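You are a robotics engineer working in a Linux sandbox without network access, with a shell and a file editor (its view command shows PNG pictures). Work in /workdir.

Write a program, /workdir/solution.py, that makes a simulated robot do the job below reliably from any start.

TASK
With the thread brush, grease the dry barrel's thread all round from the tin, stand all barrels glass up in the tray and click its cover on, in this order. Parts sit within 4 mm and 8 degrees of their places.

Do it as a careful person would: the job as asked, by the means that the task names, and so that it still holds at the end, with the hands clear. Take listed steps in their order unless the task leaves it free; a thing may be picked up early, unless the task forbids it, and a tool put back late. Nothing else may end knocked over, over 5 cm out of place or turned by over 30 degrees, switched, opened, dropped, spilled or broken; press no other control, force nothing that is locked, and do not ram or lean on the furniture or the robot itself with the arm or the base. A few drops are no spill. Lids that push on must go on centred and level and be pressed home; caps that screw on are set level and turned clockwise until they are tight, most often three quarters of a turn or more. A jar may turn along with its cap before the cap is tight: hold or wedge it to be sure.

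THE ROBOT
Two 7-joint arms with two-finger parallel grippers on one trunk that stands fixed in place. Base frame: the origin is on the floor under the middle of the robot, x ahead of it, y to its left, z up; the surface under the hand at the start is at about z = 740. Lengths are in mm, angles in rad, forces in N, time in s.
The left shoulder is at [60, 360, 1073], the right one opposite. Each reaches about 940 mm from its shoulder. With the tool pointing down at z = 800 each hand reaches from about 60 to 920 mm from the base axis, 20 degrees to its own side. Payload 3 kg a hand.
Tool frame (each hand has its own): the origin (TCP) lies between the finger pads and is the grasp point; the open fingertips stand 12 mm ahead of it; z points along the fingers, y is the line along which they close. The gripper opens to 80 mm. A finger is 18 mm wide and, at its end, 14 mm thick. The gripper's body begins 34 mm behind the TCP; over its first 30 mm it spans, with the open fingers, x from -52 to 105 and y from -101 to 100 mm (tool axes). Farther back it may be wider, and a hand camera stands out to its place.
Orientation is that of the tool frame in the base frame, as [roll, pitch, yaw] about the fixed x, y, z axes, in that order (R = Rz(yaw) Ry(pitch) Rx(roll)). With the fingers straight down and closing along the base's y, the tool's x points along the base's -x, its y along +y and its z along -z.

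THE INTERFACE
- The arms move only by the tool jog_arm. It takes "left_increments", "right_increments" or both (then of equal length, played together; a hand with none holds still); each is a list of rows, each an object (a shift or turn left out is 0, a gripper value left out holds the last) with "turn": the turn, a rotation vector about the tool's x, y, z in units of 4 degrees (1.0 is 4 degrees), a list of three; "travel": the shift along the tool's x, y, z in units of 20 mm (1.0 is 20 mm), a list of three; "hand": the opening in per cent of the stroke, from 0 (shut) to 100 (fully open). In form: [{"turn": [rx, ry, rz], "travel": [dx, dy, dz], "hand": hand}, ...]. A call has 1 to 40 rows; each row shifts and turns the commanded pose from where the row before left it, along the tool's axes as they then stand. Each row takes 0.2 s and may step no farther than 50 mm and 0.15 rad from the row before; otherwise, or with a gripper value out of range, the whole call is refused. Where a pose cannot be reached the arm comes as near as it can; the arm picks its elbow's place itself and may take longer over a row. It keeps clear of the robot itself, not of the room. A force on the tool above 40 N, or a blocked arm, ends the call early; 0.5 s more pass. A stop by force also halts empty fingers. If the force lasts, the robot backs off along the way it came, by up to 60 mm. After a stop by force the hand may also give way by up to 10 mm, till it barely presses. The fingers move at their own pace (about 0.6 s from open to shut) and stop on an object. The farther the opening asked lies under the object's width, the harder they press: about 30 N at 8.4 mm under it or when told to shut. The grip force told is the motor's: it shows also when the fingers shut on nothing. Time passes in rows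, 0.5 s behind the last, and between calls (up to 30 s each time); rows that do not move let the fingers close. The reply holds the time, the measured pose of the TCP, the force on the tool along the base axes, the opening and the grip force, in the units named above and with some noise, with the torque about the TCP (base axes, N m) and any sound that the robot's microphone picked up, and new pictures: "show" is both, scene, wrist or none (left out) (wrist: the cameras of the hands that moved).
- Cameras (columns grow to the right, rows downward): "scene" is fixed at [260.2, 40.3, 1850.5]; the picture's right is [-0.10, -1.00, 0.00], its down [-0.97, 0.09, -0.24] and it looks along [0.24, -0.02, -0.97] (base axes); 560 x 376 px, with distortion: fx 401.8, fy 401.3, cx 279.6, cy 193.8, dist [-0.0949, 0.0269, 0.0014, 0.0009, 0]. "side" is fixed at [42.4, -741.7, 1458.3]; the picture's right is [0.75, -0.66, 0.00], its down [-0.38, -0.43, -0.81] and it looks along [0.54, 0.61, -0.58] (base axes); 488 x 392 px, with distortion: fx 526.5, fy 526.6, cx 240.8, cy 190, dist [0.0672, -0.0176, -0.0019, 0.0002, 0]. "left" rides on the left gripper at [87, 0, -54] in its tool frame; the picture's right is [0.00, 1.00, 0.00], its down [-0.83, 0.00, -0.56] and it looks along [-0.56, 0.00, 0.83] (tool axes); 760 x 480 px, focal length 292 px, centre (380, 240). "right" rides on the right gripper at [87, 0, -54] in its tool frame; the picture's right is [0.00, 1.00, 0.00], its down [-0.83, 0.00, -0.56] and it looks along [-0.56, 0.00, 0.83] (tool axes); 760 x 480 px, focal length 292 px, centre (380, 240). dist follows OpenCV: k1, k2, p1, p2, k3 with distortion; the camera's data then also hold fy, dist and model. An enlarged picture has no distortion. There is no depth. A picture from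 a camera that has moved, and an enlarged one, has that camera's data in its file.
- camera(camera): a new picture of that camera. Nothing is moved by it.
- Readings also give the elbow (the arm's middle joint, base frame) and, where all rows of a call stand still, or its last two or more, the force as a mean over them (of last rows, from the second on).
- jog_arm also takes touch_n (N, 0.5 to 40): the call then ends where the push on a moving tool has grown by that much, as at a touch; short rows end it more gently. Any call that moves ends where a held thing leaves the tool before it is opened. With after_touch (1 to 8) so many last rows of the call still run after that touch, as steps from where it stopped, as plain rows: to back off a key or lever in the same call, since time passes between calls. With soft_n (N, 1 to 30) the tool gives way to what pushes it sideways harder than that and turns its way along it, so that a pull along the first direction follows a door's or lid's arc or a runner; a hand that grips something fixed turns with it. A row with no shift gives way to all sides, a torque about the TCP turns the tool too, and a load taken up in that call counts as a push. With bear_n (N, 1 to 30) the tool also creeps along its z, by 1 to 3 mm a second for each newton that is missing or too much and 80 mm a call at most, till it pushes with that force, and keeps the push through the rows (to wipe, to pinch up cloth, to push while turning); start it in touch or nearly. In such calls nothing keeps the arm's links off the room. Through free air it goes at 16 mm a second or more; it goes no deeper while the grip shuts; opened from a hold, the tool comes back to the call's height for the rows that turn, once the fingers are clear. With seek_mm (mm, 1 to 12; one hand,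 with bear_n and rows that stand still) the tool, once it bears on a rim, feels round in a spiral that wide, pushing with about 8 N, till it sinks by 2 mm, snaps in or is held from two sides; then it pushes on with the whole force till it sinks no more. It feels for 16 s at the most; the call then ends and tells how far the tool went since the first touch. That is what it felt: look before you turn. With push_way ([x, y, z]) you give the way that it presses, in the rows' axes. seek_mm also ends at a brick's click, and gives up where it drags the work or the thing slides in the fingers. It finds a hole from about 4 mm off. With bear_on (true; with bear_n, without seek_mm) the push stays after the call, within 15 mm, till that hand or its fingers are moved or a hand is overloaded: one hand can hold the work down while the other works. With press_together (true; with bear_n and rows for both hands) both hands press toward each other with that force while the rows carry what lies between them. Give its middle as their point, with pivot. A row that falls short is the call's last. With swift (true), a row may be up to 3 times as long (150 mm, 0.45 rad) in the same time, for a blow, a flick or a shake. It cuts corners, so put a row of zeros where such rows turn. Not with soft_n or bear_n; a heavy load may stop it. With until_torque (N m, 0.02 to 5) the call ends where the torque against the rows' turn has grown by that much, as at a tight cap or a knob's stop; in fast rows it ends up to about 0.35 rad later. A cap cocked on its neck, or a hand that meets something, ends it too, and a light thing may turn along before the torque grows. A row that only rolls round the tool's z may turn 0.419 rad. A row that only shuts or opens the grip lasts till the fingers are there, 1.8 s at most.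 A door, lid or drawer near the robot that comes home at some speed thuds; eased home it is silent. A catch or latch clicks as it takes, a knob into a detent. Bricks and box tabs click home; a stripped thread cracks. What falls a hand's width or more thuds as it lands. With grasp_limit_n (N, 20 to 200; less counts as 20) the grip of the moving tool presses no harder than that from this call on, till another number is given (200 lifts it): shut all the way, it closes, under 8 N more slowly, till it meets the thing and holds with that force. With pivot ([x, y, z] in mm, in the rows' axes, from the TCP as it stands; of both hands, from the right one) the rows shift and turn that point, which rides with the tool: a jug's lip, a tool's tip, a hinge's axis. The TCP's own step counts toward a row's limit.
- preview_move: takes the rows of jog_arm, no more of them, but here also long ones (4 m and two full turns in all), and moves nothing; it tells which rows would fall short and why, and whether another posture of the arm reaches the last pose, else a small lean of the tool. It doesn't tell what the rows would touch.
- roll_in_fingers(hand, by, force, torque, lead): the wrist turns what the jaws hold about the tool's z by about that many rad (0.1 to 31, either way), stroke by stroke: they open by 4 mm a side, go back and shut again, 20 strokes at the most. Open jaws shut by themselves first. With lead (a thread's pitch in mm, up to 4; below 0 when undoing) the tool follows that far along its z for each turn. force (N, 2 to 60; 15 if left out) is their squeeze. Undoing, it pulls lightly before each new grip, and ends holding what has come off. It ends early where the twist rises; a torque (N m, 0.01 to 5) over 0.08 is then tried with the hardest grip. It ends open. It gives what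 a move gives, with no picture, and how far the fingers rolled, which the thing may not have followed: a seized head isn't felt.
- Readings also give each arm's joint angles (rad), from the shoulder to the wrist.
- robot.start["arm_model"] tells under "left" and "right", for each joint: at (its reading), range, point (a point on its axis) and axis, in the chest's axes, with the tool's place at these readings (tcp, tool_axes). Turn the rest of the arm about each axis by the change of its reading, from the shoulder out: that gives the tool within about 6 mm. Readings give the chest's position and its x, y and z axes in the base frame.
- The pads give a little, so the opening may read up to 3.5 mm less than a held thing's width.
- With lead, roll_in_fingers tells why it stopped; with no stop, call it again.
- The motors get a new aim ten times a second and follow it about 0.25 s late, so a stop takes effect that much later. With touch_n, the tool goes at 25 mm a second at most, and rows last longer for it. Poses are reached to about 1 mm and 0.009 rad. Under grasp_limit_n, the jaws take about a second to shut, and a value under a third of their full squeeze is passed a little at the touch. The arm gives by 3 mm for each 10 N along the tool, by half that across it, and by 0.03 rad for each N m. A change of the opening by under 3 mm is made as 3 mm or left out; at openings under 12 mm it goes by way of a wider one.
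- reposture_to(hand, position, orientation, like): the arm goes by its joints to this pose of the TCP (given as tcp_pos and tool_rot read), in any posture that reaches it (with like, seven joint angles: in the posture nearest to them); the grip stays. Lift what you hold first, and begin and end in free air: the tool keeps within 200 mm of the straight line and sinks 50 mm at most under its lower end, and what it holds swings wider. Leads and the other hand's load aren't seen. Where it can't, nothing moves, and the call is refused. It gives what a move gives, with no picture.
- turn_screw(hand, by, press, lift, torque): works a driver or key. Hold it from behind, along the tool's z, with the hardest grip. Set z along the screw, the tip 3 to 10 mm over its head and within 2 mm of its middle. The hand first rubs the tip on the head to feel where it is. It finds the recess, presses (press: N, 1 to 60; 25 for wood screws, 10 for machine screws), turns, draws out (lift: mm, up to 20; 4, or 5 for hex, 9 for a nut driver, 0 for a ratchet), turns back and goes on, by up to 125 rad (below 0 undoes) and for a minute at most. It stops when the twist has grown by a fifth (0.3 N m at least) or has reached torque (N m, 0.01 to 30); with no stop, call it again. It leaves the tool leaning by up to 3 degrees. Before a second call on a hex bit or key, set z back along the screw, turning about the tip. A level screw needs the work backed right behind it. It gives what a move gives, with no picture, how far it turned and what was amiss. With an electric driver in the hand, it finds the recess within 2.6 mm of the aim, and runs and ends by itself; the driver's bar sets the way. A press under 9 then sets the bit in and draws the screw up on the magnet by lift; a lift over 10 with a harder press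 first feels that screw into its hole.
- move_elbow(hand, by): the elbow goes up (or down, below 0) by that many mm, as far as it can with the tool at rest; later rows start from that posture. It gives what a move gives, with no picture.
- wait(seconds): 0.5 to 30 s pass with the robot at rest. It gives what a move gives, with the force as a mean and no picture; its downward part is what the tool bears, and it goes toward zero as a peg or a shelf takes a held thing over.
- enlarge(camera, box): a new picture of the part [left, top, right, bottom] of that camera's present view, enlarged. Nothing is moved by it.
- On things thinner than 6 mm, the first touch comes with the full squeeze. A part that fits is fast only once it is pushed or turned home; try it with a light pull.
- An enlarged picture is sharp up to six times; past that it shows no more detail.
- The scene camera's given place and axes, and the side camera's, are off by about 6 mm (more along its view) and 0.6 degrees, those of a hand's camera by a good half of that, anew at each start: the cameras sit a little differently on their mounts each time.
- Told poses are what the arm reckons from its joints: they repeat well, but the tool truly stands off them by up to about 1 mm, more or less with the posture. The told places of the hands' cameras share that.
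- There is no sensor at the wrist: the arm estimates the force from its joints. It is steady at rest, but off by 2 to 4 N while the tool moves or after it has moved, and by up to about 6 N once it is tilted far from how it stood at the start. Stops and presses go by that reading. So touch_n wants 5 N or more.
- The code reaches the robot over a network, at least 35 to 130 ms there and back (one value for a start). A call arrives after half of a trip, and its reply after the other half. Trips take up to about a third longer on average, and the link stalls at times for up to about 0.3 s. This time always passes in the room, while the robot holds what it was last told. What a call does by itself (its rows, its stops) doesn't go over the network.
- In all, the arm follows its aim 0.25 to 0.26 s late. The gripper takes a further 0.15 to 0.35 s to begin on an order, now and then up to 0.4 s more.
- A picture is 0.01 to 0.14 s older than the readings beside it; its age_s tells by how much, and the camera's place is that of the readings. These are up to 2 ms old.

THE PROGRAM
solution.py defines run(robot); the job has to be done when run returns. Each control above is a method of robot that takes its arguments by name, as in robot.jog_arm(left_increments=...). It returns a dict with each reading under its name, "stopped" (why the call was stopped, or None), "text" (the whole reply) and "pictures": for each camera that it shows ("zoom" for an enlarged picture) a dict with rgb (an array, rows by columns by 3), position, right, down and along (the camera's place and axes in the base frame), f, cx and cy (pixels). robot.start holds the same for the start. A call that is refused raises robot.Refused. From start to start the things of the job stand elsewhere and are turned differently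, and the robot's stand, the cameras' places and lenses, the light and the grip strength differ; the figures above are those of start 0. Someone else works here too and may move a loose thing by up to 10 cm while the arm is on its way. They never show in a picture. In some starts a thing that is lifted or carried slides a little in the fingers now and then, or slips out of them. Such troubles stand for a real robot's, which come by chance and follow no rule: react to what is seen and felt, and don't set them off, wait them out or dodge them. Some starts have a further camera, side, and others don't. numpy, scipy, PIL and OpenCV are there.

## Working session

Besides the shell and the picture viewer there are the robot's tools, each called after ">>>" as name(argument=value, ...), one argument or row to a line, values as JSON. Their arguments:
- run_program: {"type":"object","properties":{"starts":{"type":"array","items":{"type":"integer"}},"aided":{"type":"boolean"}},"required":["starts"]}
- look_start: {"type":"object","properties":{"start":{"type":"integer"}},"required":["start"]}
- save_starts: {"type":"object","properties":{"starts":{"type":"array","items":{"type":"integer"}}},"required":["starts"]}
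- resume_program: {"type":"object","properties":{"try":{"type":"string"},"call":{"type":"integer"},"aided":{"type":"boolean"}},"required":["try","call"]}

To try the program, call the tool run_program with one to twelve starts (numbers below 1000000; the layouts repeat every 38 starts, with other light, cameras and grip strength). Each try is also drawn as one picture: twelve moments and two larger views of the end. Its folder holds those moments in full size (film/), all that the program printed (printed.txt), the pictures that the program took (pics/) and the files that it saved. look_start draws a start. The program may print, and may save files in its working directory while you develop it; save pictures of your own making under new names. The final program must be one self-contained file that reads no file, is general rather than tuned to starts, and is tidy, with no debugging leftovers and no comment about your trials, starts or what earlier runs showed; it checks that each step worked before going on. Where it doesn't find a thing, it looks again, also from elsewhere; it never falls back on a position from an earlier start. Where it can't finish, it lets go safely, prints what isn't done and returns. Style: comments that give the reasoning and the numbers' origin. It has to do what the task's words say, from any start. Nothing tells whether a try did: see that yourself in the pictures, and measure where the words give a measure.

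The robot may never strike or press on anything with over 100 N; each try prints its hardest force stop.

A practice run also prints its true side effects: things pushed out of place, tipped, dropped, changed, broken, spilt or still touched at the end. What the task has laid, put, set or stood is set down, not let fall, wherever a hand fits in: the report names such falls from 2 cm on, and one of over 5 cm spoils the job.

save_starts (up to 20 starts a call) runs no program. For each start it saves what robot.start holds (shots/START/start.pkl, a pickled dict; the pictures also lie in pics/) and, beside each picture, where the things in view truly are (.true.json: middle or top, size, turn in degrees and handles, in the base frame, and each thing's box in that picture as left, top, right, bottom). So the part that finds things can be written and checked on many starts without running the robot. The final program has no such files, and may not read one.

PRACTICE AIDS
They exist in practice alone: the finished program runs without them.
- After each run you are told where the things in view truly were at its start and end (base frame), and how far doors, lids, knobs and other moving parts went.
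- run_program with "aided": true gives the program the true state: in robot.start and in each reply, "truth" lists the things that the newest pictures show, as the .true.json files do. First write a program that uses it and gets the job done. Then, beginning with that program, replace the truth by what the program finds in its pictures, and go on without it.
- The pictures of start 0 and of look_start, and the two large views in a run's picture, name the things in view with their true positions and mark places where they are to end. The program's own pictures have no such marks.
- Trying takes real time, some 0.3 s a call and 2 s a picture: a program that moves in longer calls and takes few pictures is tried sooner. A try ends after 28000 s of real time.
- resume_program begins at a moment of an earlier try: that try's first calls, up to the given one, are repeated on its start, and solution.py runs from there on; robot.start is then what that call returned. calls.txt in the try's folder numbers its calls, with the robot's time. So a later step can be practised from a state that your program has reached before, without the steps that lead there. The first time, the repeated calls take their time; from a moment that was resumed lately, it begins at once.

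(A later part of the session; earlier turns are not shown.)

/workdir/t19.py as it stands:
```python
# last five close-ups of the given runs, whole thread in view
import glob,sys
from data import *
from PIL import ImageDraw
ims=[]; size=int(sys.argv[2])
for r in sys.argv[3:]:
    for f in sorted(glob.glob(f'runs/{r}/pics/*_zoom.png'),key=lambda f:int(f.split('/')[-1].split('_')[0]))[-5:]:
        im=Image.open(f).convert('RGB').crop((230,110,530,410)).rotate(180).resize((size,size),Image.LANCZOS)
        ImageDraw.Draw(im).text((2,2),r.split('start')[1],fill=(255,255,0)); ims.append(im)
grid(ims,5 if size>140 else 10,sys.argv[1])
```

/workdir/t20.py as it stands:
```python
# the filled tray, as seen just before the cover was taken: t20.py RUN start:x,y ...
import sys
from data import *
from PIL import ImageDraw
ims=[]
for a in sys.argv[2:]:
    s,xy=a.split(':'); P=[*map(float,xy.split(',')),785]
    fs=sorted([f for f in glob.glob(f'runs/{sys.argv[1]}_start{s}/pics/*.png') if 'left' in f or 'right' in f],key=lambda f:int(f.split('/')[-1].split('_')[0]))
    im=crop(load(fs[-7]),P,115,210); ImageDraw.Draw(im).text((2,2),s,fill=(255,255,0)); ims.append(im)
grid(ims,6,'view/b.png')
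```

View /workdir/runs/098_start279/film.png

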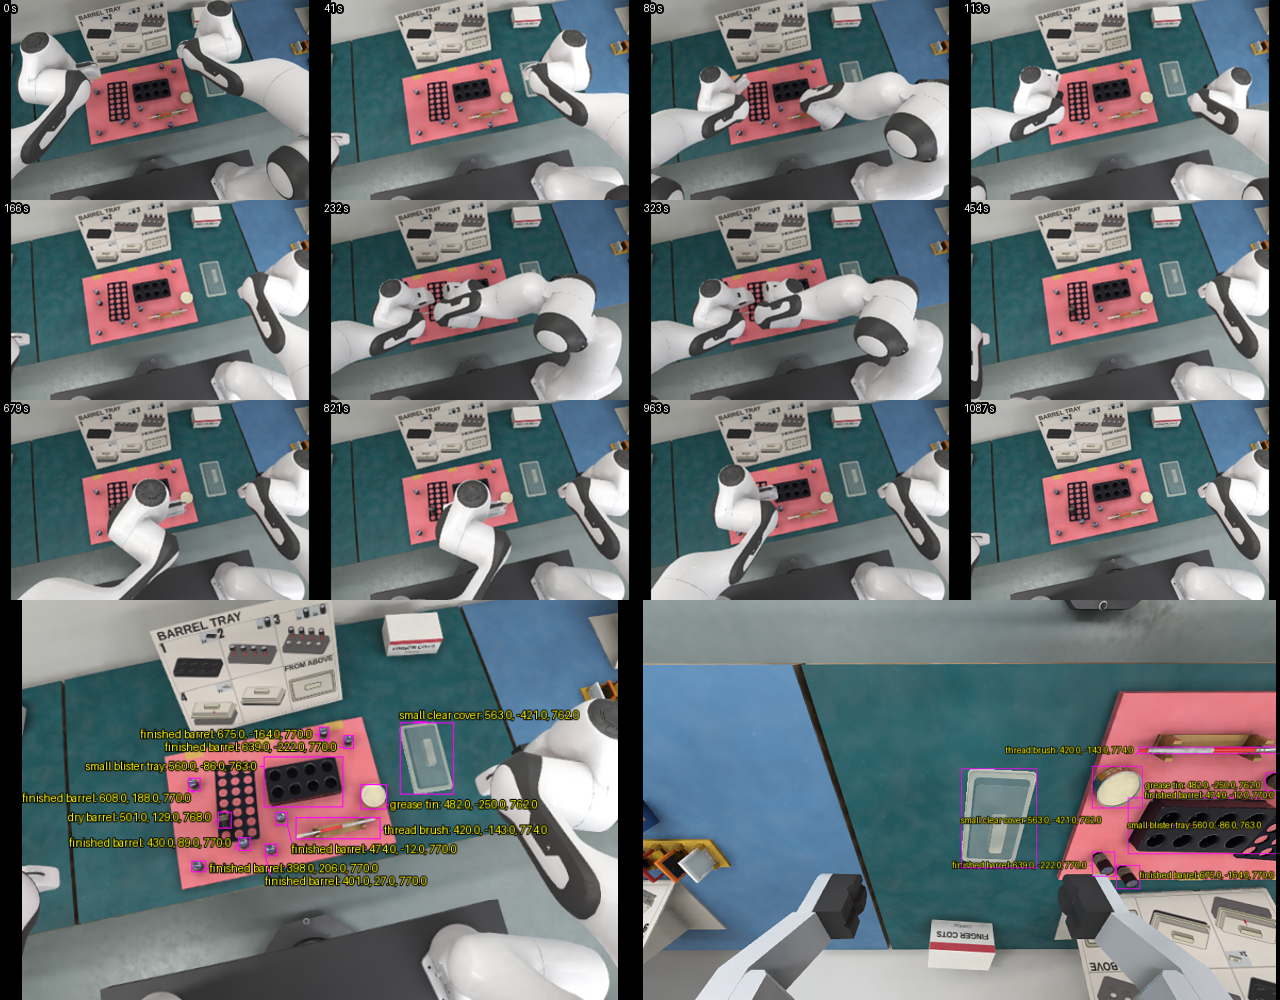

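```bash
cd /workdir && ls runs/098_start279/pics | grep png | tail -60 | tr '\n' ' '; echo; sed -n 1,400p runs/098_start279/calls.txt | cut -c1-160 | sed -n 180,290p; python3 t19.py view/a.png 130 098_start270 098_start271 098_start272 098_start273 098_start274 098_start275 098_start276 098_start277 098_start278 098_start280 098_start281; python3 t20.py 098 270:630,-185 271:735,59 272:758,-61 273:647,-102 274:658,-3 275:691,-146 276:697,-19 277:631,-57 278:568,-135 280:766,-153 281:765,-50
```

```text
383_right.png 385_right.png 387_right.png 389_right.png 393_left.png 395_left.png 397_left.png 399_left.png 402_right.png 404_right.png 406_right.png 408_right.png 413_left.png 415_left.png 417_left.png 419_left.png 423_right.png 425_right.png 427_right.png 429_right.png 433_left.png 435_left.png 437_left.png 439_left.png 443_right.png 445_right.png 447_right.png 449_right.png 453_left.png 455_left.png 457_left.png 459_left.png 462_right.png 464_right.png 466_right.png 468_right.png 472_left.png 475_left.png 477_left.png 479_left.png 483_right.png 485_right.png 487_right.png 489_right.png 492_left.png 494_left.png 497_left.png 499_left.png 503_right.png 505_right.png 507_right.png 509_right.png 512_left.png 514_left.png 516_left.png 518_left.png 523_right.png 525_right.png 527_right.png 529_right.png 
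180 384.1 s jog_arm
181 391.5 s jog_arm
182 392.4 s jog_arm
183 395.0 s jog_arm
184 397.9 s jog_arm
185 400.6 s jog_arm
186 402.4 s jog_arm
187 403.9 s jog_arm
188 406.2 s jog_arm
189 406.3 s camera
190 409.0 s jog_arm
191 410.1 s jog_arm
192 410.2 s enlarge
193 411.9 s jog_arm
194 412.0 s enlarge
195 413.6 s jog_arm
196 413.6 s enlarge
197 415.2 s jog_arm
198 415.2 s enlarge
199 416.8 s jog_arm
200 416.9 s enlarge
201 422.7 s jog_arm
202 424.0 s jog_arm
203 425.3 s reposture_to
204 425.5 s preview_move
205 428.0 s jog_arm
206 429.8 s jog_arm
207 430.5 s jog_arm
208 435.5 s jog_arm
209 436.8 s jog_arm
210 440.3 s jog_arm
211 440.4 s camera
212 442.0 s jog_arm
213 442.0 s camera
214 445.2 s jog_arm
215 445.2 s camera
216 448.2 s jog_arm
217 448.3 s camera
218 453.7 s jog_arm
219 455.2 s reposture_to
220 457.9 s jog_arm
221 458.0 s camera
222 461.2 s jog_arm
223 461.2 s camera
224 464.2 s jog_arm
225 464.3 s camera
226 469.6 s jog_arm
227 469.7 s camera
228 471.3 s jog_arm
229 487.9 s jog_arm
230 488.0 s camera
231 489.4 s jog_arm
232 489.4 s camera
233 492.6 s jog_arm
234 492.7 s camera
235 495.6 s jog_arm
236 495.7 s camera
237 501.1 s jog_arm
238 504.0 s jog_arm
239 504.1 s camera
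240 507.2 s jog_arm
241 507.3 s camera
242 510.3 s jog_arm
243 510.3 s camera
244 515.7 s jog_arm
245 515.8 s camera
246 517.4 s jog_arm
247 518.6 s reposture_to
248 535.5 s jog_arm
249 535.6 s camera
250 537.4 s jog_arm
251 537.4 s camera
252 540.6 s jog_arm
253 540.6 s camera
254 543.6 s jog_arm
255 543.7 s camera
256 549.0 s jog_arm
257 551.0 s reposture_to
258 553.8 s jog_arm
259 553.8 s camera
260 557.0 s jog_arm
261 557.0 s camera
262 560.0 s jog_arm
263 560.1 s camera
264 565.5 s jog_arm
265 565.5 s camera
266 566.9 s jog_arm
267 584.8 s jog_arm
268 584.8 s camera
269 586.4 s jog_arm
270 586.5 s camera
271 589.6 s jog_arm
272 589.7 s camera
273 592.7 s jog_arm
274 592.7 s camera
275 598.1 s jog_arm
276 599.4 s reposture_to
277 602.2 s jog_arm
278 602.2 s camera
279 605.4 s jog_arm
280 605.5 s camera
281 608.5 s jog_arm
282 608.5 s camera
283 613.9 s jog_arm
284 613.9 s camera
285 615.5 s jog_arm
286 631.0 s jog_arm
287 631.1 s camera
288 632.5 s jog_arm
289 632.6 s camera
290 635.8 s jog_arm
```

```bash
cd /workdir && wc -l src/*.py && cat t32.py t40.py t_util.py
```

```text
    48 src/10_head.py
   201 src/20_arm.py
    82 src/30_shapes.py
   104 src/40_view.py
   531 src/50_find.py
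   269 src/60_scene.py
   586 src/70_job.py
    14 src/dev_b.py
    28 src/dev_c1.py
    18 src/dev_c2.py
     5 src/dev_c3.py
    34 src/dev_cd.py
    44 src/dev_collect.py
    10 src/dev_cov.py
     7 src/dev_cov2.py
    33 src/dev_drop.py
    16 src/dev_drop2.py
    21 src/dev_e.py
    17 src/dev_g.py
    24 src/dev_k.py
    59 src/dev_log.py
    18 src/dev_s.py
     9 src/dev_s2.py
     9 src/dev_sv.py
    36 src/dev_t.py
    98 src/dev_tmp.py
     9 src/dev_u.py
     5 src/dev_w.py
  2335 total
exec(open('t_plan.py').read().split("if __name__")[0])
import pickle
run=sys.argv[1]
A={h:FakeArm(h) for h in('left','right')}; R=raw_surveys(run); S=None; print(len(R))
for i in eval(sys.argv[2]):
    pics=R[i]; V=raw_views(pics,A); S=Scene(V,list(A.values()),S)
    P=[p for a in arms for p in S.cover_plans(a)]
    print(i,pics[0][0][-14:],'tray',S.tray.place.round(),round(np.degrees(S.tray.yaw)),'cover',S.cover.place.round(),round(np.degrees(S.cover.yaw)),'tin',S.tin.place.round(),'mat',S.mat.points().min(0).round(),S.mat.points().max(0).round(),len(P),P and say(min(P,key=lambda p:p.cost)),'backdrop',S.backdrop.distance(S.cover.place[None]+30*UP).round(),S.backdrop.distance(S.tray.place[None]+50*UP).round())
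ims=[gray(footprints(V,S.mat)),gray(S.backdrop.gaps/100)]
grid(ims,2,sys.argv[3])
from t_util import *
import sys
runs=sys.argv[1:]
W=Image.new('RGB',(3*500,len(runs)*300))
for r,run in enumerate(runs):
    S=raw_surveys('runs/'+run)[-1]
    for c,k in enumerate((4,5,6)):
        W.paste(Image.open(S[k][0]).crop((130,0,630,300)),(c*500,r*300))
W.save('view/a.png')
from data import *
import subprocess,time

exec(open('core.py').read())
class FakeArm:
    def __init__(s,name): s.name=name; s.mount_error=np.zeros(6); s.w=80; s.load=None
    def measured(s): return s.q
    def width(s): return s.w
def views_of(run):
    S,T=shots(run); A={h:FakeArm(h) for h in('left','right')}; V=[]
    for s in S:
        a=A[s['hand']]; a.q=np.array(s['q']); v=View(s,a); v.tag=s['tag']; v.s=s; V.append(v)
    return V,T,A
def gray(m,sc=1.):
    m=np.nan_to_num(m,nan=.5); im=Image.fromarray((np.clip(m,0,1)*255).astype(np.uint8)[::-1,::-1]).convert('RGB')
    return im.resize((int(im.size[0]*sc),int(im.size[1]*sc)),Image.LANCZOS)
def job_views(run,want):
    S,T=shots(run); V=[]
    for s in S:
        if want(s):
            a=FakeArm(s['hand']); a.q=np.array(s['q']); a.w=s['w']; a.mount_error=np.array(s['mount']); L=s['loads'][s['hand']]
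            a.load=L and Load(Thing(COVER,[0,0,0],0,'film' if len(L)==len(COVER) else 'thing'),np.array(L),None,None); v=View(s,a); v.s=s; V.append(v)
    return V
def raw_surveys(run):
    """Pictures of each survey in a clean run (8 in a row, the first at height 1060)."""
    fs=sorted([f for f in glob.glob(run+'/pics/*.png') if '/000_' not in f and 'zoom' not in f],key=lambda f:int(f.split('/')[-1].split('_')[0]))
    out=[]; P=[]
    for f in fs:
        d=json.load(open(f.replace('.png','.json'))); R=np.array([d['right'],d['down'],d['along']]).T@CAMERA_AXES.T
        q=np.r_[np.array(d['position'])-R@CAMERA_AT,Rotation.from_matrix(R@FINGERS_DOWN).as_euler('ZYX')*[1,-1,1]]; P.append((f,q))
    for i,(f,q) in enumerate(P):
        if 'left' in f and abs(q[2]-1060)<3 and i+8<=len(P): out.append(P[i:i+8])
    return out
def raw_views(pics,A):
    V=[]
    for f,q in pics:
        a=A['left' if 'left' in f else 'right']; a.q=q; V.append(View(load(f),a))
    return V
```

View /workdir/view/a.png

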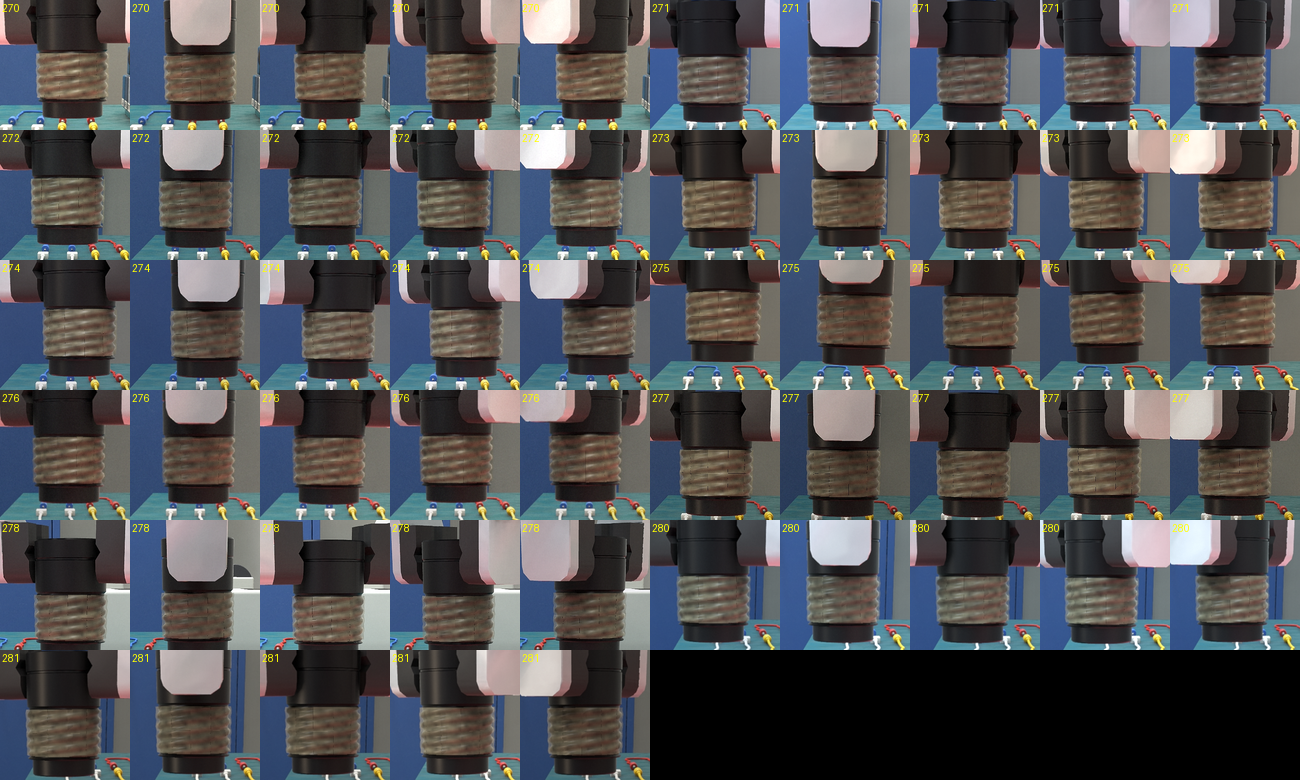

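View /workdir/view/b.png

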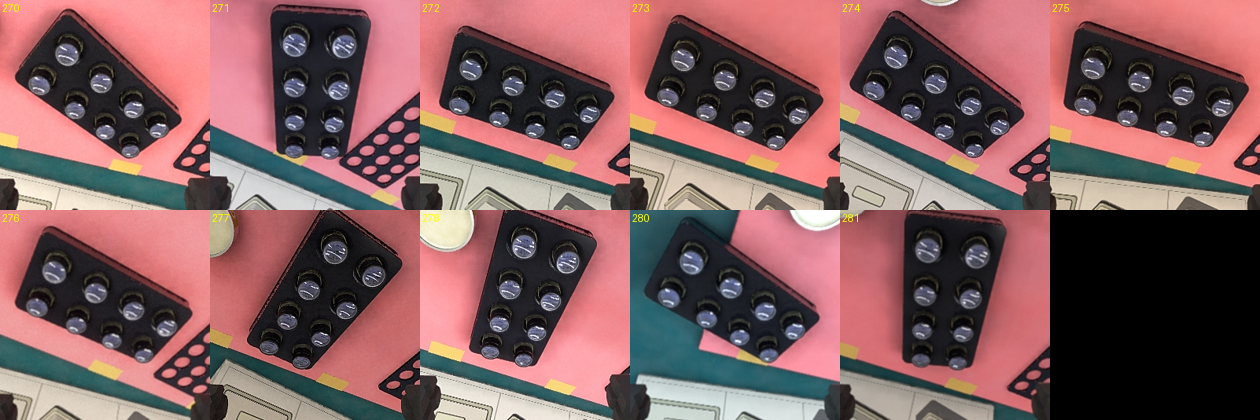

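```bash
cd /workdir && cat src/10_head.py src/20_arm.py src/30_shapes.py src/40_view.py
```

```text
"""Grease the dry barrel's thread, stand all eight barrels in the tray and click its cover on.

1. Both hand cameras survey the bench. Things are found by colour, then placed by fitting their
   outlines; the same pictures show how the cameras sit on their mounts.
2. The left hand holds the dry barrel by its collar and rolls it past the brush, which the right
   hand dips in the tin before each stroke. Close pictures then check the coat all round.
3. Each barrel is lowered into a pocket by touch. One that lies, or is awkward to reach, is first
   stood on the mat.
4. The cover is laid on by touch and pressed till it clicks.

Every step checks its result. If it fails, the hands are emptied, the bench is surveyed anew and
the job goes on from what is seen there. Lengths are in mm, angles in rad and forces in N.
"""
from collections import namedtuple
from contextlib import suppress
from functools import lru_cache
from itertools import product

import cv2
import numpy as np
from scipy.ndimage import map_coordinates
from scipy.optimize import least_squares, minimize
from scipy.spatial.transform import Rotation

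UP = np.array([0.0, 0.0, 1.0])


class Trouble(Exception):
    """A step did not work; whoever catches this looks again and retries."""


def unit(v):
    v = np.asarray(v, float)
    return v / (np.linalg.norm(v, axis=-1, keepdims=True) + 1e-12)


def heading(angle):
    return np.array([np.cos(angle), np.sin(angle), 0.0])


def wrap(angle, period=2 * np.pi):
    return (angle + period / 2) % period - period / 2


def apart(a, b):
    """Distance in the plane of the bench."""
    return np.linalg.norm(np.asarray(a)[..., :2] - np.asarray(b)[..., :2], axis=-1)

# --------------------------------------------------------------------------
# The arms
# --------------------------------------------------------------------------
# A pose is (x, y, z, yaw, lean, side). With all angles 0 the fingers point down and the camera
# is on the robot's side. Yaw gives the heading, the way that the camera looks; lean tips the
# fingers toward the heading. Yaw is never wrapped, since the wrist cannot turn for ever.
FINGERS_DOWN = np.diag([-1.0, 1.0, -1.0])
# The hand camera in the tool frame, and its focal length and picture size, from the robot's description.
CAMERA_AT = np.array([87.0, 0.0, -54.0])
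CAMERA_AXES = np.array([[0, 1, 0], [-0.8272, 0, -0.5619], [-0.5619, 0, 0.8272]]).T
CAMERA_F, CAMERA_SIZE = 292.0, np.array([760, 480])


def pose(place, yaw=0.0, lean=0.0):
    """One pose, or one for each of many yaws."""
    return np.stack(np.broadcast_arrays(*place[:3], yaw, lean, 0.0), -1).astype(float)


def axes(q):
    """The tool's axes (as columns) of one pose or of many."""
    return Rotation.from_euler('ZYX', q[..., 3:] * [1, -1, 1]).as_matrix() @ FINGERS_DOWN


def pose_of(place, tool_axes):
    return np.r_[place, Rotation.from_matrix(tool_axes @ FINGERS_DOWN).as_euler('ZYX') * [1, -1, 1]]


def to_room(q, points):
    return points @ np.swapaxes(axes(q), -1, -2) + q[..., None, :3]


def to_tool(q, points):
    return (points - q[:3]) @ axes(q)


def moved(q, shift):
    return q + np.concatenate([shift, np.zeros_like(shift)], -1)


def at_height(q, z):
    return moved(q, (z - q[..., 2:3]) * UP)


def pose_for(place, in_tool, yaw, lean):
    """The pose that brings a point riding with the tool to the given place."""
    q = pose(place, yaw, lean)
    return moved(q, -axes(q) @ in_tool)


def path_through(poses, step, turn):
    """Poses after the first along straight legs, no farther apart than step mm and turn rad."""
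    path = []
    for a, b in zip(poses, poses[1:]):
        n = int(np.ceil(max(np.linalg.norm((b - a)[:3]) / step, np.abs((b - a)[3:]).sum() / turn, 1e-6)))
        path += [a + (b - a) * (i + 1) / n for i in range(n)]
    return path


class Arm:
    """One arm with its hand and camera. q is its pose; load is what it holds, or None."""

    def __init__(self, robot, name):
        self.robot, self.name, self.sign = robot, name, 1 if name == 'left' else -1
        self.shoulder = np.array([60.0, 360.0 * self.sign, 1073.0])
        self.park_pose = pose((380, 480 * self.sign, 1020))  # beside the mat, out of the other arm's way
        self.mount_error = np.zeros(6)  # of the camera: a shift in mm and a turn in degrees
        self.load = None
        self.missed = []  # poses that it failed to get to
        self.reply = robot.start
        self.q = np.zeros(6)
        self.q = self.measured()

    def reading(self, what):
        return np.array(self.reply[f'{self.name}_{what}'], float)

    def measured(self, among=None):
        """The measured pose, its yaw counted like that of the nearest pose among those given."""
        q = pose_of(self.reading('tcp_pos'), Rotation.from_euler('xyz', self.reading('tool_rot')).as_matrix())
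        near = min(among or [self.q], key=lambda p: np.linalg.norm(p[:3] - q[:3]) + 50 * abs(wrap(p[3] - q[3])))
        q[3] = near[3] + wrap(q[3] - near[3])
        return q

    def width(self):
        return float(self.reading('gripper_width'))

    def clicked(self):
        return any('heard' in line and ('snap' in line or 'click' in line) for line in self.reply['text'].splitlines())

    def bearing(self, place):
        d = np.asarray(place)[..., :2] - self.shoulder[:2]
        return np.arctan2(d[..., 1], d[..., 0])

    def yaws(self, place):
        """Headings that the wrist can take over this place; its range is lopsided."""
        return self.bearing(place) - self.sign * np.arange(-1.8, 3.45, 0.13)

    def ease(self, qs):
        """How far inside the arm's range each pose lies: below 0 is out of it, 1 is comfortable.

        Link lengths and joint ranges are those of robot.start['arm_model']. The elbow is taken as straight
        above the line from shoulder to wrist; the arm picks its own, so preview_move has the last word."""
        qs = np.atleast_2d(qs)
        tool = axes(qs)
        z = tool[..., 2]
        flange = qs[:, :3] - 207 * z
        forearm = unit(flange - self.shoulder)
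        for _ in range(4):
            out = unit(forearm - z * np.sum(forearm * z, 1, keepdims=True))
            line = flange - 88 * out - self.shoulder
            span = np.linalg.norm(line, axis=1)
            cosine = (span ** 2 + 392.8 ** 2 - 326.6 ** 2) / (2 * span * 392.8)
            dip = (np.arccos(np.clip(cosine, -1, 1)) + 0.212)[:, None]
            line = unit(line)
            forearm = line * np.cos(dip) - unit(UP - line * line[:, 2:]) * np.sin(dip)
        bend = np.arctan2(np.sum(forearm * out, 1), np.sum(forearm * z, 1))
        roll = np.arctan2(np.sum(out * tool[..., 1], 1), -np.sum(out * tool[..., 0], 1))
        nominal = self.bearing(qs) - qs[:, 3]
        roll = self.sign * (nominal + wrap(roll - nominal))
        # The limits: full stretch (719 mm) less a margin, a wrist so straight that it would flip over,
        # both ends of the last joint, and a folded elbow.
        return np.min([(711 - span) / 25, (bend - 0.25) / 0.25, (3.5 - roll) / 0.4, (roll + 1.93) / 0.4,
                       (span - 250) / 50, np.ones(len(qs))], axis=0)

    def rows(self, path):
        """The path in jog_arm's units of 20 mm and 4 degrees."""
        rows = []
        for a, b in zip([self.q] + path, path):
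            turn = Rotation.from_matrix(axes(a).T @ axes(b)).as_rotvec()
            rows.append({'travel': (to_tool(a, b[:3]) / 20).tolist(), 'turn': (np.degrees(turn) / 4).tolist()})
        return rows

    def can_follow(self, *poses):
        rows = self.rows(path_through([self.q, *poses], 250, 0.7))
        try:
            return 'every row is in reach' in self.robot.preview_move(**{self.name + '_increments': rows})['text']
        except self.robot.Refused:
            return False

    def go(self, *poses, opening=None, step=40, turn=0.14, rest=1, **options):
        """Move through the poses, then stand still for some rows; returns whether the tool got there.

        Rows count from the commanded pose, which is not told: self.q is its estimate. The measured
        pose strays from it by 0.5 mm and 0.005 rad, so it only partly corrects the estimate."""
        path = path_through([self.q, *poses], step, turn)
        path += [path[-1] if path else self.q] * rest
        while path:
            part, path = path[:40], path[40:]
            rows = self.rows(part)
            if opening is not None:
                rows[0]['hand'] = opening / 0.8  # from mm to per cent of 80 mm
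            self.reply = self.robot.jog_arm(**{self.name + '_increments': rows}, **options)
            if self.reply['stopped'] or 'out of reach' in self.reply['text']:
                self.q = self.measured([self.q] + part)
                if not self.reply['stopped']:
                    self.missed += poses[-1:]
                return False
            self.q = part[-1] + (self.measured(part[-1:]) - part[-1]) * np.repeat([0.7, 0.4], 3)
        return True

    def move(self, *poses, **options):
        if not self.go(*poses, **options):
            raise Trouble(f"the {self.name} arm did not get there ({self.reply['stopped'] or 'out of reach'})")

    def raise_elbow(self):
        """The elbow swivels of itself over many moves, and may end up in the other arm's way."""
        with suppress(self.robot.Refused):
            for _ in range(3):
                height = self.reading('elbow')[2]
                if height < self.shoulder[2] + 292:  # the upper arm is 327 mm long
                    self.reply = self.robot.move_elbow(hand=self.name, by=150)
                if self.reading('elbow')[2] < height + 3:
                    break

    def unwind(self):
        """Round trips wind joints 1 and 3 against each other till the shoulder flips, which turns the elbow
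        toward the other arm. Go by the joints to the same pose, fingers down; this may dip the tool by 50 mm."""
        j = self.reading('joint angles')
        if abs(j[2]) > 0.25:  # the arm leaves up to 0.15 itself
            like = [j[0] + j[2], j[1] * np.cos(j[2]), 0.0, j[3], 0.0, j[5], j[6] + j[4]]
            with suppress(self.robot.Refused):
                self.reply = self.robot.reposture_to(
                    hand=self.name, position=self.q[:3].tolist(), like=[float(angle) for angle in like],
                    orientation=Rotation.from_matrix(axes(self.q)).as_euler('xyz').tolist())
                self.q = self.measured()
        self.raise_elbow()

    def seek(self, force, radius):
        """Press straight down and feel round in a spiral till the load sinks into its place."""
        self.go(rest=5, bear_n=force, seek_mm=radius, push_way=(-UP @ axes(self.q)).tolist())
        self.q = self.measured()

    def look(self):
        return View(self.robot.camera(camera=self.name)['pictures'][self.name], self)

    def look_closely(self, place, size):
        """An enlarged picture of so many mm round a place."""
        d = (to_tool(self.q, place) - CAMERA_AT) @ CAMERA_AXES
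        corners = CAMERA_SIZE / 2 + CAMERA_F * (d[:2] + [[-size / 2], [size / 2]]) / d[2]
        box = corners.clip(0, CAMERA_SIZE).round().astype(int).ravel().tolist()
        return View(self.robot.enlarge(camera=self.name, box=box)['pictures']['zoom'], self)

# --------------------------------------------------------------------------
# Shapes (mm), as measured in close pictures of the parts and of the hand
# --------------------------------------------------------------------------
BENCH = 740.0  # from the robot's description
MAT = BENCH + 12  # the top of the work mat


def ring(radius, z, n=24):
    a = np.arange(n) * 2 * np.pi / n
    return np.stack([radius * np.cos(a), radius * np.sin(a), np.full(n, float(z))], 1)


def rounded(length, width, radius, z):
    """Outline of a rectangle with round corners."""
    a = (np.linspace(0, np.pi / 2, 5) + np.arange(4)[:, None] * np.pi / 2).ravel()
    x = np.repeat([1, -1, -1, 1], 5) * (length / 2 - radius) + radius * np.cos(a)
    y = np.repeat([1, 1, -1, -1], 5) * (width / 2 - radius) + radius * np.sin(a)
    return np.stack([x, y, np.full(20, float(z))], 1)


def lattice(xs, ys, zs):
    return np.stack(np.meshgrid(xs, ys, zs, indexing='ij'), -1).reshape(-1, 3).astype(float)


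def placed(points, place, yaw=0.0):
    """Points given in a thing's own frame, for one place and yaw or for many."""
    c, s = np.cos(yaw)[..., None], np.sin(yaw)[..., None]
    x, y, z = points.T
    return np.stack([c * x - s * y, s * x + c * y, z + 0 * c], -1) + np.asarray(place)[..., None, :3]


# A barrel: foot 0-5, thread 5-20, plain collar 20-36, glass on top; given about its middle.
BARREL_RADIUS, BARREL_HEIGHT = 12.0, 36.0
BARREL = np.vstack([ring(10, -18), ring(12, -13), ring(12, 18)])
# Flat things are given about the middle of their underside. The cover's outline leaves out its clear
# ridge, 22 mm wide and 16 mm high, by which it is held.
TRAY = np.vstack([rounded(187.6, 98.4, 9.5, 0), rounded(187.6, 98.4, 9.5, 2), rounded(185.6, 95.7, 8.5, 21)])
TRAY_HEIGHT, POCKET_FLOOR = 22.0, 4.0
POCKETS = lattice([-67.5, -22.5, 22.5, 67.5], [-22.5, 22.5], [POCKET_FLOOR])
COVER = np.vstack([rounded(195.5, 105.2, 8.5, 0), rounded(191.3, 101.5, 8.5, 9.3), rounded(173.5, 83.3, 8, 29.4)])
COVER_HOME = 15.5  # of its rim over the tray's underside once it has clicked on
TIN = ring(30, 20, 32)
GREASE_LEVEL = 17.5
BRUSH_HALF = 105.0
BRUSH = np.vstack([ring(4.5, -BRUSH_HALF, 8), ring(4.5, BRUSH_HALF, 8)])
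TUFT, RED, WHITE = ('yellow', 0, 19), ('red', 61, 118), ('pale', 118, 200)  # from and to how far behind the tip
# The base and the two posts of the brush's rest, each with its place along the brush.
REST = [(lattice([-half, half], [-15, 15], [top]), along)
        for half, top, along in ((67, 4, -3), (6, 27, -60), (6, 27, 53))]


def hand_pieces(opening):
    """The hand as convex pieces in the tool frame: four for the fingers, then body, plug, camera and wrist."""
    pieces = []
    for side in (-1, 1):
        inner = side * opening / 2
        pieces.append(lattice([-9, 9], [inner, inner + side * 14], [-6, 12]))
        pieces.append(np.vstack([lattice([-9, 9], [inner, inner + side * 15], [-6]),
                                 lattice([-11, 11], [inner, inner + side * 26], [-20, -36])]))
    return pieces + [lattice([-21, 21], [-101, 101], [-34, -100]), lattice([-52, -21], [-18, 18], [-46, -82]),
                     np.array([[x, y, z] for x, z in ((92, -49), (105, -68), (85, -83), (71, -63), (21, -70))
                               for y in (-14.0, 14.0)]),
                     np.vstack([ring(46, -105, 8), ring(60, -260, 8)])]


@lru_cache(None)
def hand_points(opening):
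    """Points all over the hand, closest together on its small pieces."""
    share = np.linspace(0, 1, 25)[:, None, None, None]
    points = []
    for piece in hand_pieces(opening):
        between = (piece * share + piece[:, None] * (1 - share)).reshape(-1, 3)
        spacing = np.ptp(piece, axis=0).min() / 2.5
        points += [piece, between[np.unique(np.round(between / spacing), axis=0, return_index=True)[1]]]
    return np.vstack(points)


def tip_depth(lean):
    """How far the lowest corner of the fingertips lies under the TCP."""
    return 12 * np.cos(lean) + 9 * abs(np.sin(lean))


# --------------------------------------------------------------------------
# Pictures
# --------------------------------------------------------------------------
def ramp(x, zero, one):
    """A soft threshold: 0 up to the first value, 1 from the second on."""
    return np.clip((x - zero) / (one - zero), 0, 1)


class View:
    """One picture of a hand camera, turned into maps of how much each pixel is of one kind.

    The fingers, and what they hold unless it is the clear cover, are marked as hidden."""

    def __init__(self, picture, arm):
        self.arm, self.f = arm, picture['f']
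        self.centre = np.array([picture['cx'], picture['cy']]) - 0.5
        self.told_place = np.array(picture['position'], float)
        self.told_axes = np.array([picture['right'], picture['down'], picture['along']], float).T
        self.shape = picture['rgb'].shape[:2]
        self.hidden = np.zeros(self.shape, np.uint8)
        self.q = arm.measured()
        for piece in hand_pieces(arm.width())[:4]:
            self.paint(self.hidden, to_room(self.q, piece), self.f / 30)
        if arm.load and arm.load.thing.kind != 'film':
            self.paint(self.hidden, to_room(self.q, arm.load.points), self.f / 30)
        self.maps = self.colour_maps(picture['rgb'])

    @staticmethod
    def colour_maps(rgb):
        """The mat is pink and the bench teal: both have red and green far apart and blue level with green,
        while the parts are close to grey. Mat and bench also give the picture's cast and exposure.

        The picture is scaled so that the mat reads about (240, 135, 139) and the bench (60, 107, 110).
        Each threshold lies between the colours that the things it tells apart have on that scale."""
        r, g, b = cv2.GaussianBlur(rgb.astype(np.float32), (0, 0), 0.7).transpose(2, 0, 1) + 1
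        level = (b > 0.85 * g) & (b < 1.2 * g)
        pink = level & (r > np.minimum(1.35 * g, 250)) & (r < 2.3 * g) & (r > np.maximum(g + 20, 110))
        teal = level & (g > 1.4 * r) & (g > 40)

        def usual(values, otherwise):
            return float(np.median(values)) if len(values) > 2000 else otherwise
        green = usual(g[pink], 1.26 * usual(g[teal], 107))
        # In a bright picture the mat's red is clipped, and is made up from its green. White stays white.
        white = ramp(g, min(1.25 * green, 236), min(1.4 * green, 250))
        r += level * ramp(r, 245, 253) * (1 - white) * np.maximum(1.7 * g - r, 0)
        gain = np.maximum(135 / green, 0.9 * ramp(g, 0, 240) ** 4)
        r, g, b = gain * r, gain * g, gain * b * 1.03 / usual((b / g)[pink | teal], 1.03)
        hue = r / g / usual((r / g)[teal], 0.56)
        top = np.maximum(r, np.maximum(g, b))
        mat = np.minimum(ramp((r - g) / usual((r - g)[pink], 105), 0.25, 0.8),
                         ramp(r / usual(r[pink], 240), 0.35, 0.8))
        bench = ramp((g - r) / usual((g - r)[teal], 46), 0.2, 0.8)
        thing = 1 - np.maximum(mat, bench)
        pale = ramp(np.minimum(r, g), 140, 185) * ramp(r / g, 1.35, 1.15)  # the tin, the brush's butt
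        return {
            'mat': mat * ramp(b / g, 0.75, 0.9),
            'thing': thing,  # neither mat nor bench
            'dim': thing * ramp(top, 185, 125),  # all of a barrel, but not the fingers or the leaflet
            'dark': thing * ramp(top, 135, 75),  # black plastic
            'glass': thing * ramp(top, 45, 80) * np.maximum(ramp(b / g, 1.02, 1.13), ramp(b, 190, 240)),
            'yellow': ramp(b / g, 0.99, 0.86) * ramp(g, 30, 55),  # a greased thread, the tuft
            'blue': b / g,  # tells how much grease there is
            'pale': cv2.morphologyEx(pale, cv2.MORPH_CLOSE, np.ones((5, 5))),  # with the shadow inside the tin's rim
            'film': ramp(hue, 1.12, 1.43) * ramp(hue, 2.35, 2.05) * ramp(g, 65, 95),  # the cover on the bench
            'veil': (g - 0.5 * np.abs(r - g)) / 100,  # 0.85 on mat and bench; the cover adds 0.3 or more anywhere
            'red': ramp(r / g, 2.1, 2.8) * ramp(r, 110, 160) * ramp(b / g, 1.5, 1.25),  # the brush's band
        }

    def pixels(self, points):
        error = self.arm.mount_error
        d = ((points - self.told_place) @ self.told_axes - error[:3]) @ cv2.Rodrigues(np.radians(error[3:]))[0]
        return self.centre + self.f * d[..., :2] / np.maximum(d[..., 2:], 1.0)

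    def paint(self, mask, points, grow=0.0):
        """Mark the outline of a convex thing, grown by so many pixels."""
        u = self.pixels(points)[:, None] + ring(grow, 0, 8)[:, :2]
        cv2.fillConvexPoly(mask, cv2.convexHull(np.round(u.reshape(-1, 2).clip(-9e3, 9e3)).astype(np.int32)), 1)

    def read(self, kind, u, ignore=None):
        """A map's values at pixels; NaN off the picture and behind the hand."""
        image = np.where(self.hidden if ignore is None else self.hidden | ignore, np.nan, self.maps[kind])
        return map_coordinates(image, [u[..., 1], u[..., 0]], order=1, cval=np.nan)

    def sample(self, kind, points, ignore=None):
        return self.read(kind, self.pixels(points), ignore)


def mean(values, axis=0, otherwise=np.nan):
    """Mean of what was seen."""
    values = np.asarray(values)
    seen = np.sum(~np.isnan(values), axis)
    return np.where(seen > 0, np.nansum(values, axis) / np.maximum(seen, 1), otherwise)


# The part of the bench that the hands can work on, in cells of 2 mm.
CELL = 2.0
GRID = lattice(np.arange(280, 1060, CELL), np.arange(-760, 560, CELL), [0]).reshape(390, 660, 3)


def from_above(views, kind, z):
    """For each view, a map of the bench that is true for what lies at height z."""
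    return np.array([view.sample(kind, GRID + z * UP) for view in views])
```

```bash
cd /workdir && sed -n 1,290p src/50_find.py
```

```text
# --------------------------------------------------------------------------
# Finding things: a rough search in the maps from above, then a fit of the outline
# --------------------------------------------------------------------------
class Outline:
    """Edges found in a picture within some mm of the expected outline of a convex thing."""

    def __init__(self, view, points, kind, reach_mm):
        u = view.pixels(points)
        self.view = view
        self.scale = view.f / np.linalg.norm(points.mean(0) - view.told_place)
        corners = cv2.convexHull(u.astype(np.float32), returnPoints=False)[:, 0]
        loop = np.r_[corners, corners[0]]
        run = np.r_[0, np.cumsum(np.linalg.norm(np.diff(u[loop], axis=0), axis=1))]
        at = np.linspace(0, run[-1], int(np.clip(run[-1] / 3, 16, 90)), endpoint=False)
        leg = np.searchsorted(run, at, side='right') - 1
        first, second = loop[leg], loop[leg + 1]
        share = ((at - run[leg]) / np.diff(run)[leg])[:, None]
        middle = view.pixels(points[first] * (1 - share) + points[second] * share)
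        normal = unit((u[second] - u[first])[:, ::-1] * [1, -1])
        normal *= np.sign(np.sum((middle - u.mean(0)) * normal, 1, keepdims=True))

        # The edge is where the map falls most steeply going outward, over a span that outlasts blur.
        span = max(1.5, view.f / 400)
        steps = np.arange(-1, 1.001, 0.05) * max(reach_mm * self.scale, 2.0)
        along = middle[:, None] + steps[:, None] * normal[:, None]
        fall = view.read(kind, along - span * normal[:, None]) - view.read(kind, along + span * normal[:, None])
        seen = ~np.isnan(fall).any(1)
        fall = np.nan_to_num(fall)
        best = fall.argmax(1)
        peak = fall.max(1)
        near = np.abs(steps - steps[best][:, None]) <= span + steps[1] - steps[0]
        weight = np.maximum(fall - 0.7 * peak[:, None], 0) * near + 1e-9
        offset = np.sum(weight * steps, 1) / weight.sum(1)
        good = seen & (peak > 0.25) & (best > 0) & (best < len(steps) - 1)
        self.count, self.seen = len(at), seen.sum()
        self.first, self.second, self.share, self.normal = first[good], second[good], share[good], normal[good]
        self.found = (middle + offset[:, None] * normal)[good]

    def misses(self, points):
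        """How many pixels the found edges lie outside this outline."""
        u = self.view.pixels(points[self.first] * (1 - self.share) + points[self.second] * self.share)
        return np.sum((self.found - u) * self.normal, 1)


def fit(outlines_of, start, slack, kind='thing', reaches=(6, 3, 1.5)):
    """Adjust numbers so that outlines lie on the edges; outlines_of(numbers) lists (view, points).

    slack is how far each number may plausibly be from its start. One more unknown takes up what
    blur and sharpening add to every outline. Edges are sought within a shrinking reach, and those
    far off count for little. Also returns the share of the outline that is confirmed."""
    start, slack = np.r_[start, 0.0], np.r_[slack, 0.3]
    x = start.copy()
    for reach in reaches:
        found = [Outline(view, points, kind, reach) for view, points in outlines_of(x[:-1])]

        def misses(x):
            return np.concatenate([o.misses(points) - x[-1] for o, (_, points) in zip(found, outlines_of(x[:-1]))])
        tolerance = np.concatenate([np.full(len(o.found), max(0.4, o.scale * reach / 8)) for o in found])

        def cost(x):
            r = misses(x) / tolerance
            return np.r_[np.sign(r) * np.sqrt(np.log1p(r * r)), (x - start) / slack]
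        x = least_squares(cost, x, x_scale=slack, max_nfev=12).x
    close = np.concatenate([np.full(len(o.found), max(1.0, 0.7 * o.scale)) for o in found])
    whole = max(sum(o.seen for o in found), 0.5 * sum(o.count for o in found))
    return x[:-1], np.sum(np.abs(misses(x)) < close) / whole


class Thing:
    """A thing that lies flat: place is the middle of its underside."""

    def __init__(self, shape, place, yaw=0.0, kind='thing'):
        self.shape, self.place, self.yaw, self.kind = shape, np.array(place, float), yaw, kind

    def at(self, points):
        return placed(np.atleast_2d(points), self.place, self.yaw)

    def own(self, points):
        """Points of the room in the thing's own frame."""
        d = np.asarray(points) - self.place
        c, s = np.cos(self.yaw), np.sin(self.yaw)
        return np.stack([c * d[..., 0] + s * d[..., 1], c * d[..., 1] - s * d[..., 0], d[..., 2]], -1)

    def distance(self, points, half=None, height=None):
        """Distance of points from the box round the thing, below 0 inside it."""
        half = self.shape[:, :2].max(0) if half is None else half
        d = self.own(points)
        d = np.concatenate([np.abs(d[..., :2]) - half, d[..., 2:] - (height or self.shape[:, 2].max())], -1)
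        return np.linalg.norm(np.maximum(d, 0), axis=-1) + np.minimum(d.max(-1), 0)

    def points(self):
        return self.at(self.shape)

    def varied(self, x):
        return Thing(self.shape, self.place + [x[0], x[1], 0], self.yaw + x[2], self.kind)

    def refine(self, views):
        """Fit place and yaw; they are kept only if half the outline is confirmed."""
        x, confirmed = fit(lambda x: [(view, self.varied(x).points()) for view in views], [0, 0, 0], [8, 8, 0.1],
                           self.kind, (10, 5, 3, 1.5))
        if confirmed > 0.5:
            self.place, self.yaw = self.place + [x[0], x[1], 0], self.yaw + x[2]
        return confirmed > 0.5

    def is_in_place(self, views, trust=0.0):
        """A rough check for views that show only a part, or an edge in shadow.

        The place moves toward what they show by the share given as trust."""
        seen = self.varied([0, 0, 0])
        if seen.refine(views) and apart(seen.points(), self.points()).max() > 8:
            return False
        self.place, self.yaw = self.place + trust * (seen.place - self.place), self.yaw + trust * (seen.yaw - self.yaw)
        x, y, z = self.shape.max(0) - [12, 12, 0]
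        top = self.at(lattice(np.linspace(-x, x, 12), np.linspace(-y, y, 6), [z]))
        return mean(ramp(np.concatenate([view.sample(self.kind, top) for view in views]), 0.4, 0.6), 0, 1.0) > 0.9


def frame_of(axis):
    """Axes whose third is the given one."""
    x = unit(np.cross([0.31, 0.57, 0.76], axis))
    return np.stack([x, np.cross(axis, x), axis], -1)


class Rod:
    """A round thing: place is its middle.

    grips tells where along its axis it may be taken when it doesn't stand, the best place first."""
    kind = 'thing'

    def __init__(self, shape, place, axis, grips):
        self.shape, self.place, self.axis, self.grips = shape, np.array(place, float), np.array(axis, float), grips

    @property
    def upright(self):
        return self.axis[2] > 0.9

    def at(self, along):
        return self.place + np.multiply.outer(along, self.axis)

    def points(self):
        return self.shape @ frame_of(self.axis).T + self.place

    def distance(self, points):
        radius, _, half = self.shape.max(0)
        along = (points - self.place) @ self.axis
        d = np.stack([np.linalg.norm(points - self.at(along), axis=-1) - radius, np.abs(along) - half], -1)
        return np.linalg.norm(np.maximum(d, 0), axis=-1) + np.minimum(d.max(-1), 0)


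class Barrel(Rod):
    """Its axis points from the foot to the glass; staged means that the robot has set it down here."""

    def __init__(self, place, axis, grips=(10, 4, -2)):
        super().__init__(BARREL, place, axis, grips)
        self.dry = self.staged = False

    def varied(self, x):
        return Barrel(self.place + [x[0], x[1], 0], placed(self.axis[None], np.zeros(3), x[2])[0])

    def glass_at(self, views, radius):
        return mean([mean(view.sample('glass', self.place + ring(radius, BARREL_HEIGHT / 2))) for view in views])

    def is_reversed(self, views):
        """The glass is 21 mm wide and the lens in the foot 13; lying, the thread is nearer the foot."""
        if self.upright:
            return self.glass_at(views, 8.5) < 0.5 * self.glass_at(views, 3)
        return greasiness(views, self.place, -self.axis) > greasiness(views, self.place, self.axis)

    def refine(self, views):
        """Fit the place if enough of the outline stands out; returns whether a barrel is there."""
        x, confirmed = fit(lambda x: [(v, self.varied(x).points()) for v in views], [0, 0, 0], [5, 5, 0.2], 'dim')
        new = self.varied(x)
        before, after = (barrel_likeness(views, barrel.place, barrel.axis) for barrel in (self, new))
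        if confirmed > 0.55 or confirmed > 0.1 and after > max(0.45, before - confirmed):
            self.place, self.axis = new.place, new.axis
            return True
        # Before the black tray it has no outline at all, and only its glass shows that it is there.
        return before > 0.45 or self.upright and self.glass_at(views, 8) - self.glass_at(views, 13.5) > 0.4


def side_points(view, place, axis, heights, angles=(-0.7, 0, 0.7)):
    """Points on the side of barrels that faces the camera, how squarely it is seen, and its two directions."""
    sight = unit(view.told_place - place)
    facing = sight - axis * np.sum(sight * axis, -1, keepdims=True)
    front = unit(facing)
    across = np.cross(axis, front)
    points = [place + h * axis + BARREL_RADIUS * (front * np.cos(a) + across * np.sin(a))
              for h in heights for a in angles]
    return np.array(points), np.linalg.norm(facing, axis=-1), front, across


def greasiness(views, place, axis):
    """How yellow the thread is: a greased one is tan, a dry one black. Near, square views count most."""
    total = weight = 1e-9
    for view in views:
        points, square, _, _ = side_points(view, place, axis, (-9, -6, -3))
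        value = mean(view.sample('yellow', points))
        if not np.isnan(value):
            w = 1e5 * ramp(square, 0.35, 0.6) / np.sum((view.told_place - place) ** 2)
            total, weight = total + w * value, weight + w
    return total / weight


def thinnest_coats(views, foot):
    """For the thread's lower and upper half, how yellow the barest patch is, as a share of a full coat.

    A full coat has about 17 % less blue than green. The barrel may have slid in the fingers and
    the camera be some mm off, so the thread is taken to be at the height where the yellow is."""
    def patches(lift):
        heights, angles = lift + np.arange(0, 5, 0.25), np.linspace(-0.15, 0.15, 7)
        return [[1 - mean(view.sample('blue', side_points(view, foot, UP, row + heights, angle + angles)[0]), 0, 1.0)
                 for view in views for angle in (-0.48, -0.16, 0.16, 0.48)] for row in (6.5, 13.5)]
    yellow = max((patches(lift) for lift in range(-9, 10)), key=np.mean)
    return np.min(yellow, 1) / max(np.median(yellow), 0.13)


def find_slide(views, points):
    """How far a held barrel, its points given in the tool frame, has slid out along the fingers."""
    for view in views:
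        view.hidden[:] = 0
    x, _ = fit(lambda x: [(v, to_room(v.q, points + x)) for v in views], [0, 0, 0], [2, 1, 5], 'dim', (8, 5, 3, 1.5))
    return x[2]


def barrel_likeness(views, place, axis, explained=None):
    """0 to 1 for barrels in these poses: filled outline, dark collar, glass, free ground all round.

    explained holds, for each view, the pixels that belong to other barrels."""
    scores, weights = [], []
    for i, view in enumerate(views):
        def seen(kind, points, otherwise=np.nan):
            return mean(view.sample(kind, np.array(points), explained and explained[i]), 0, otherwise)
        collar, square, front, across = side_points(view, place, axis, (7, 13))
        thread = side_points(view, place, axis, (-10, -3))[0]
        sight = unit(view.told_place - place)
        end_on = np.sum(sight * axis, -1)
        face = [place + 18 * axis + 5.5 * d for d in (front, -front, across, -across)]
        lengthwise = np.cross(across, sight)
        lengthwise = lengthwise * (18 * square + BARREL_RADIUS * np.abs(end_on) + 5)[..., None]
        around = [place + h * axis + s * 17 * across for h in (-11, 0, 11) for s in (-1, 1)]
        around += [place + s * lengthwise + t * 4 * across for s in (-1, 1) for t in (-1, 1)]
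        inside = view.sample('thing', np.array([*collar, *thread, *face]), explained and explained[i])
        dark = 1 - ramp(square, 0.2, 0.5) * (1 - seen('dark', collar, 0.5))
        glass = ramp(seen('glass', face, 0.3), 0.1, 0.6)
        # A dark background is forgiven as far as glass or a greased thread tell a barrel from it.
        telling = np.maximum(glass * ramp(end_on, 0.2, 0.5), seen('yellow', thread, 0) * ramp(square, 0.3, 0.6))
        free = 1 - 0.7 * seen('dark', around, 0.5) - 0.3 * seen('thing', around, 0.5) + 0.3 * telling
        glass = 1 - ramp(end_on, 0.2, 0.5) * (1 - glass)
        scores.append(mean(inside) ** 2 * (0.2 + 0.8 * dark) * (0.2 + 0.8 * glass) * ramp(free, 0.3, 0.9))
        nearness = 300 / np.linalg.norm(view.told_place - place, axis=-1)
        weights.append(np.mean(~np.isnan(inside), 0) ** 2 * nearness ** 2)
    return np.nansum(np.multiply(scores, weights), 0) / (np.sum(weights, 0) + 0.02)


def find_mat(views):
    """The mat as a Thing, or None if there is no pink patch of at least 200 mm by 200."""
    mask = (mean(from_above(views, 'mat', MAT), 0, 0.0) > 0.6).astype(np.uint8)
    count, labels, stats, _ = cv2.connectedComponentsWithStats(mask)
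    if count < 2 or stats[1:, 4].max() * CELL ** 2 < 40000:
        return None
    points = GRID[labels == 1 + stats[1:, 4].argmax()][:, :2].astype(np.float32)
    middle, size, angle = cv2.minAreaRect(points)
    return Thing(rounded(size[0] + CELL, size[1] + CELL, 0.1, 12), (*middle, BENCH), np.radians(angle))


def ground_under(mat, place):
    return np.where(mat.distance(np.asarray(place) * [1, 1, 0]) < 4, MAT, BENCH)


def footprints(views, mat, kinds=('thing',)):
    """Where the ground is covered in every view: things stand there, rather than just hide it."""
    ground = GRID + (ground_under(mat, GRID) + 1)[..., None] * UP
    seen = np.max([[view.sample(kind, ground) for view in views] for kind in kinds], 0)
    return np.nan_to_num(np.fmin.reduce(seen), nan=0.4)


def search(shape, kind, mat, inside, outside, yaws=np.arange(0, np.pi, 0.07)):
    """Places for a flat thing, the likeliest first: one map high within its outline, the other round it."""
    inside, outside = (image[::2, ::2].astype(np.float32) for image in (inside, outside))
    half = int(np.linalg.norm(shape[:, :2], axis=1).max() / (2 * CELL)) + 6
    scores = []
    for yaw in yaws:
        kernel = np.zeros((2 * half + 1,) * 2, np.uint8)
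        corners = placed(shape, np.zeros(3), yaw)[:, 1::-1] / (2 * CELL) + half
        cv2.fillConvexPoly(kernel, cv2.convexHull(np.round(corners).astype(np.int32)), 1)
        border = cv2.dilate(kernel, np.ones((9, 9))) - cv2.dilate(kernel, np.ones((3, 3)))
        scores.append(cv2.filter2D(inside, -1, kernel / kernel.sum(), borderType=cv2.BORDER_CONSTANT)
                      * cv2.filter2D(outside, -1, border / border.sum(), borderType=cv2.BORDER_CONSTANT))
    scores, spots = np.array(scores), GRID[::2, ::2]
    for _ in range(6):
```

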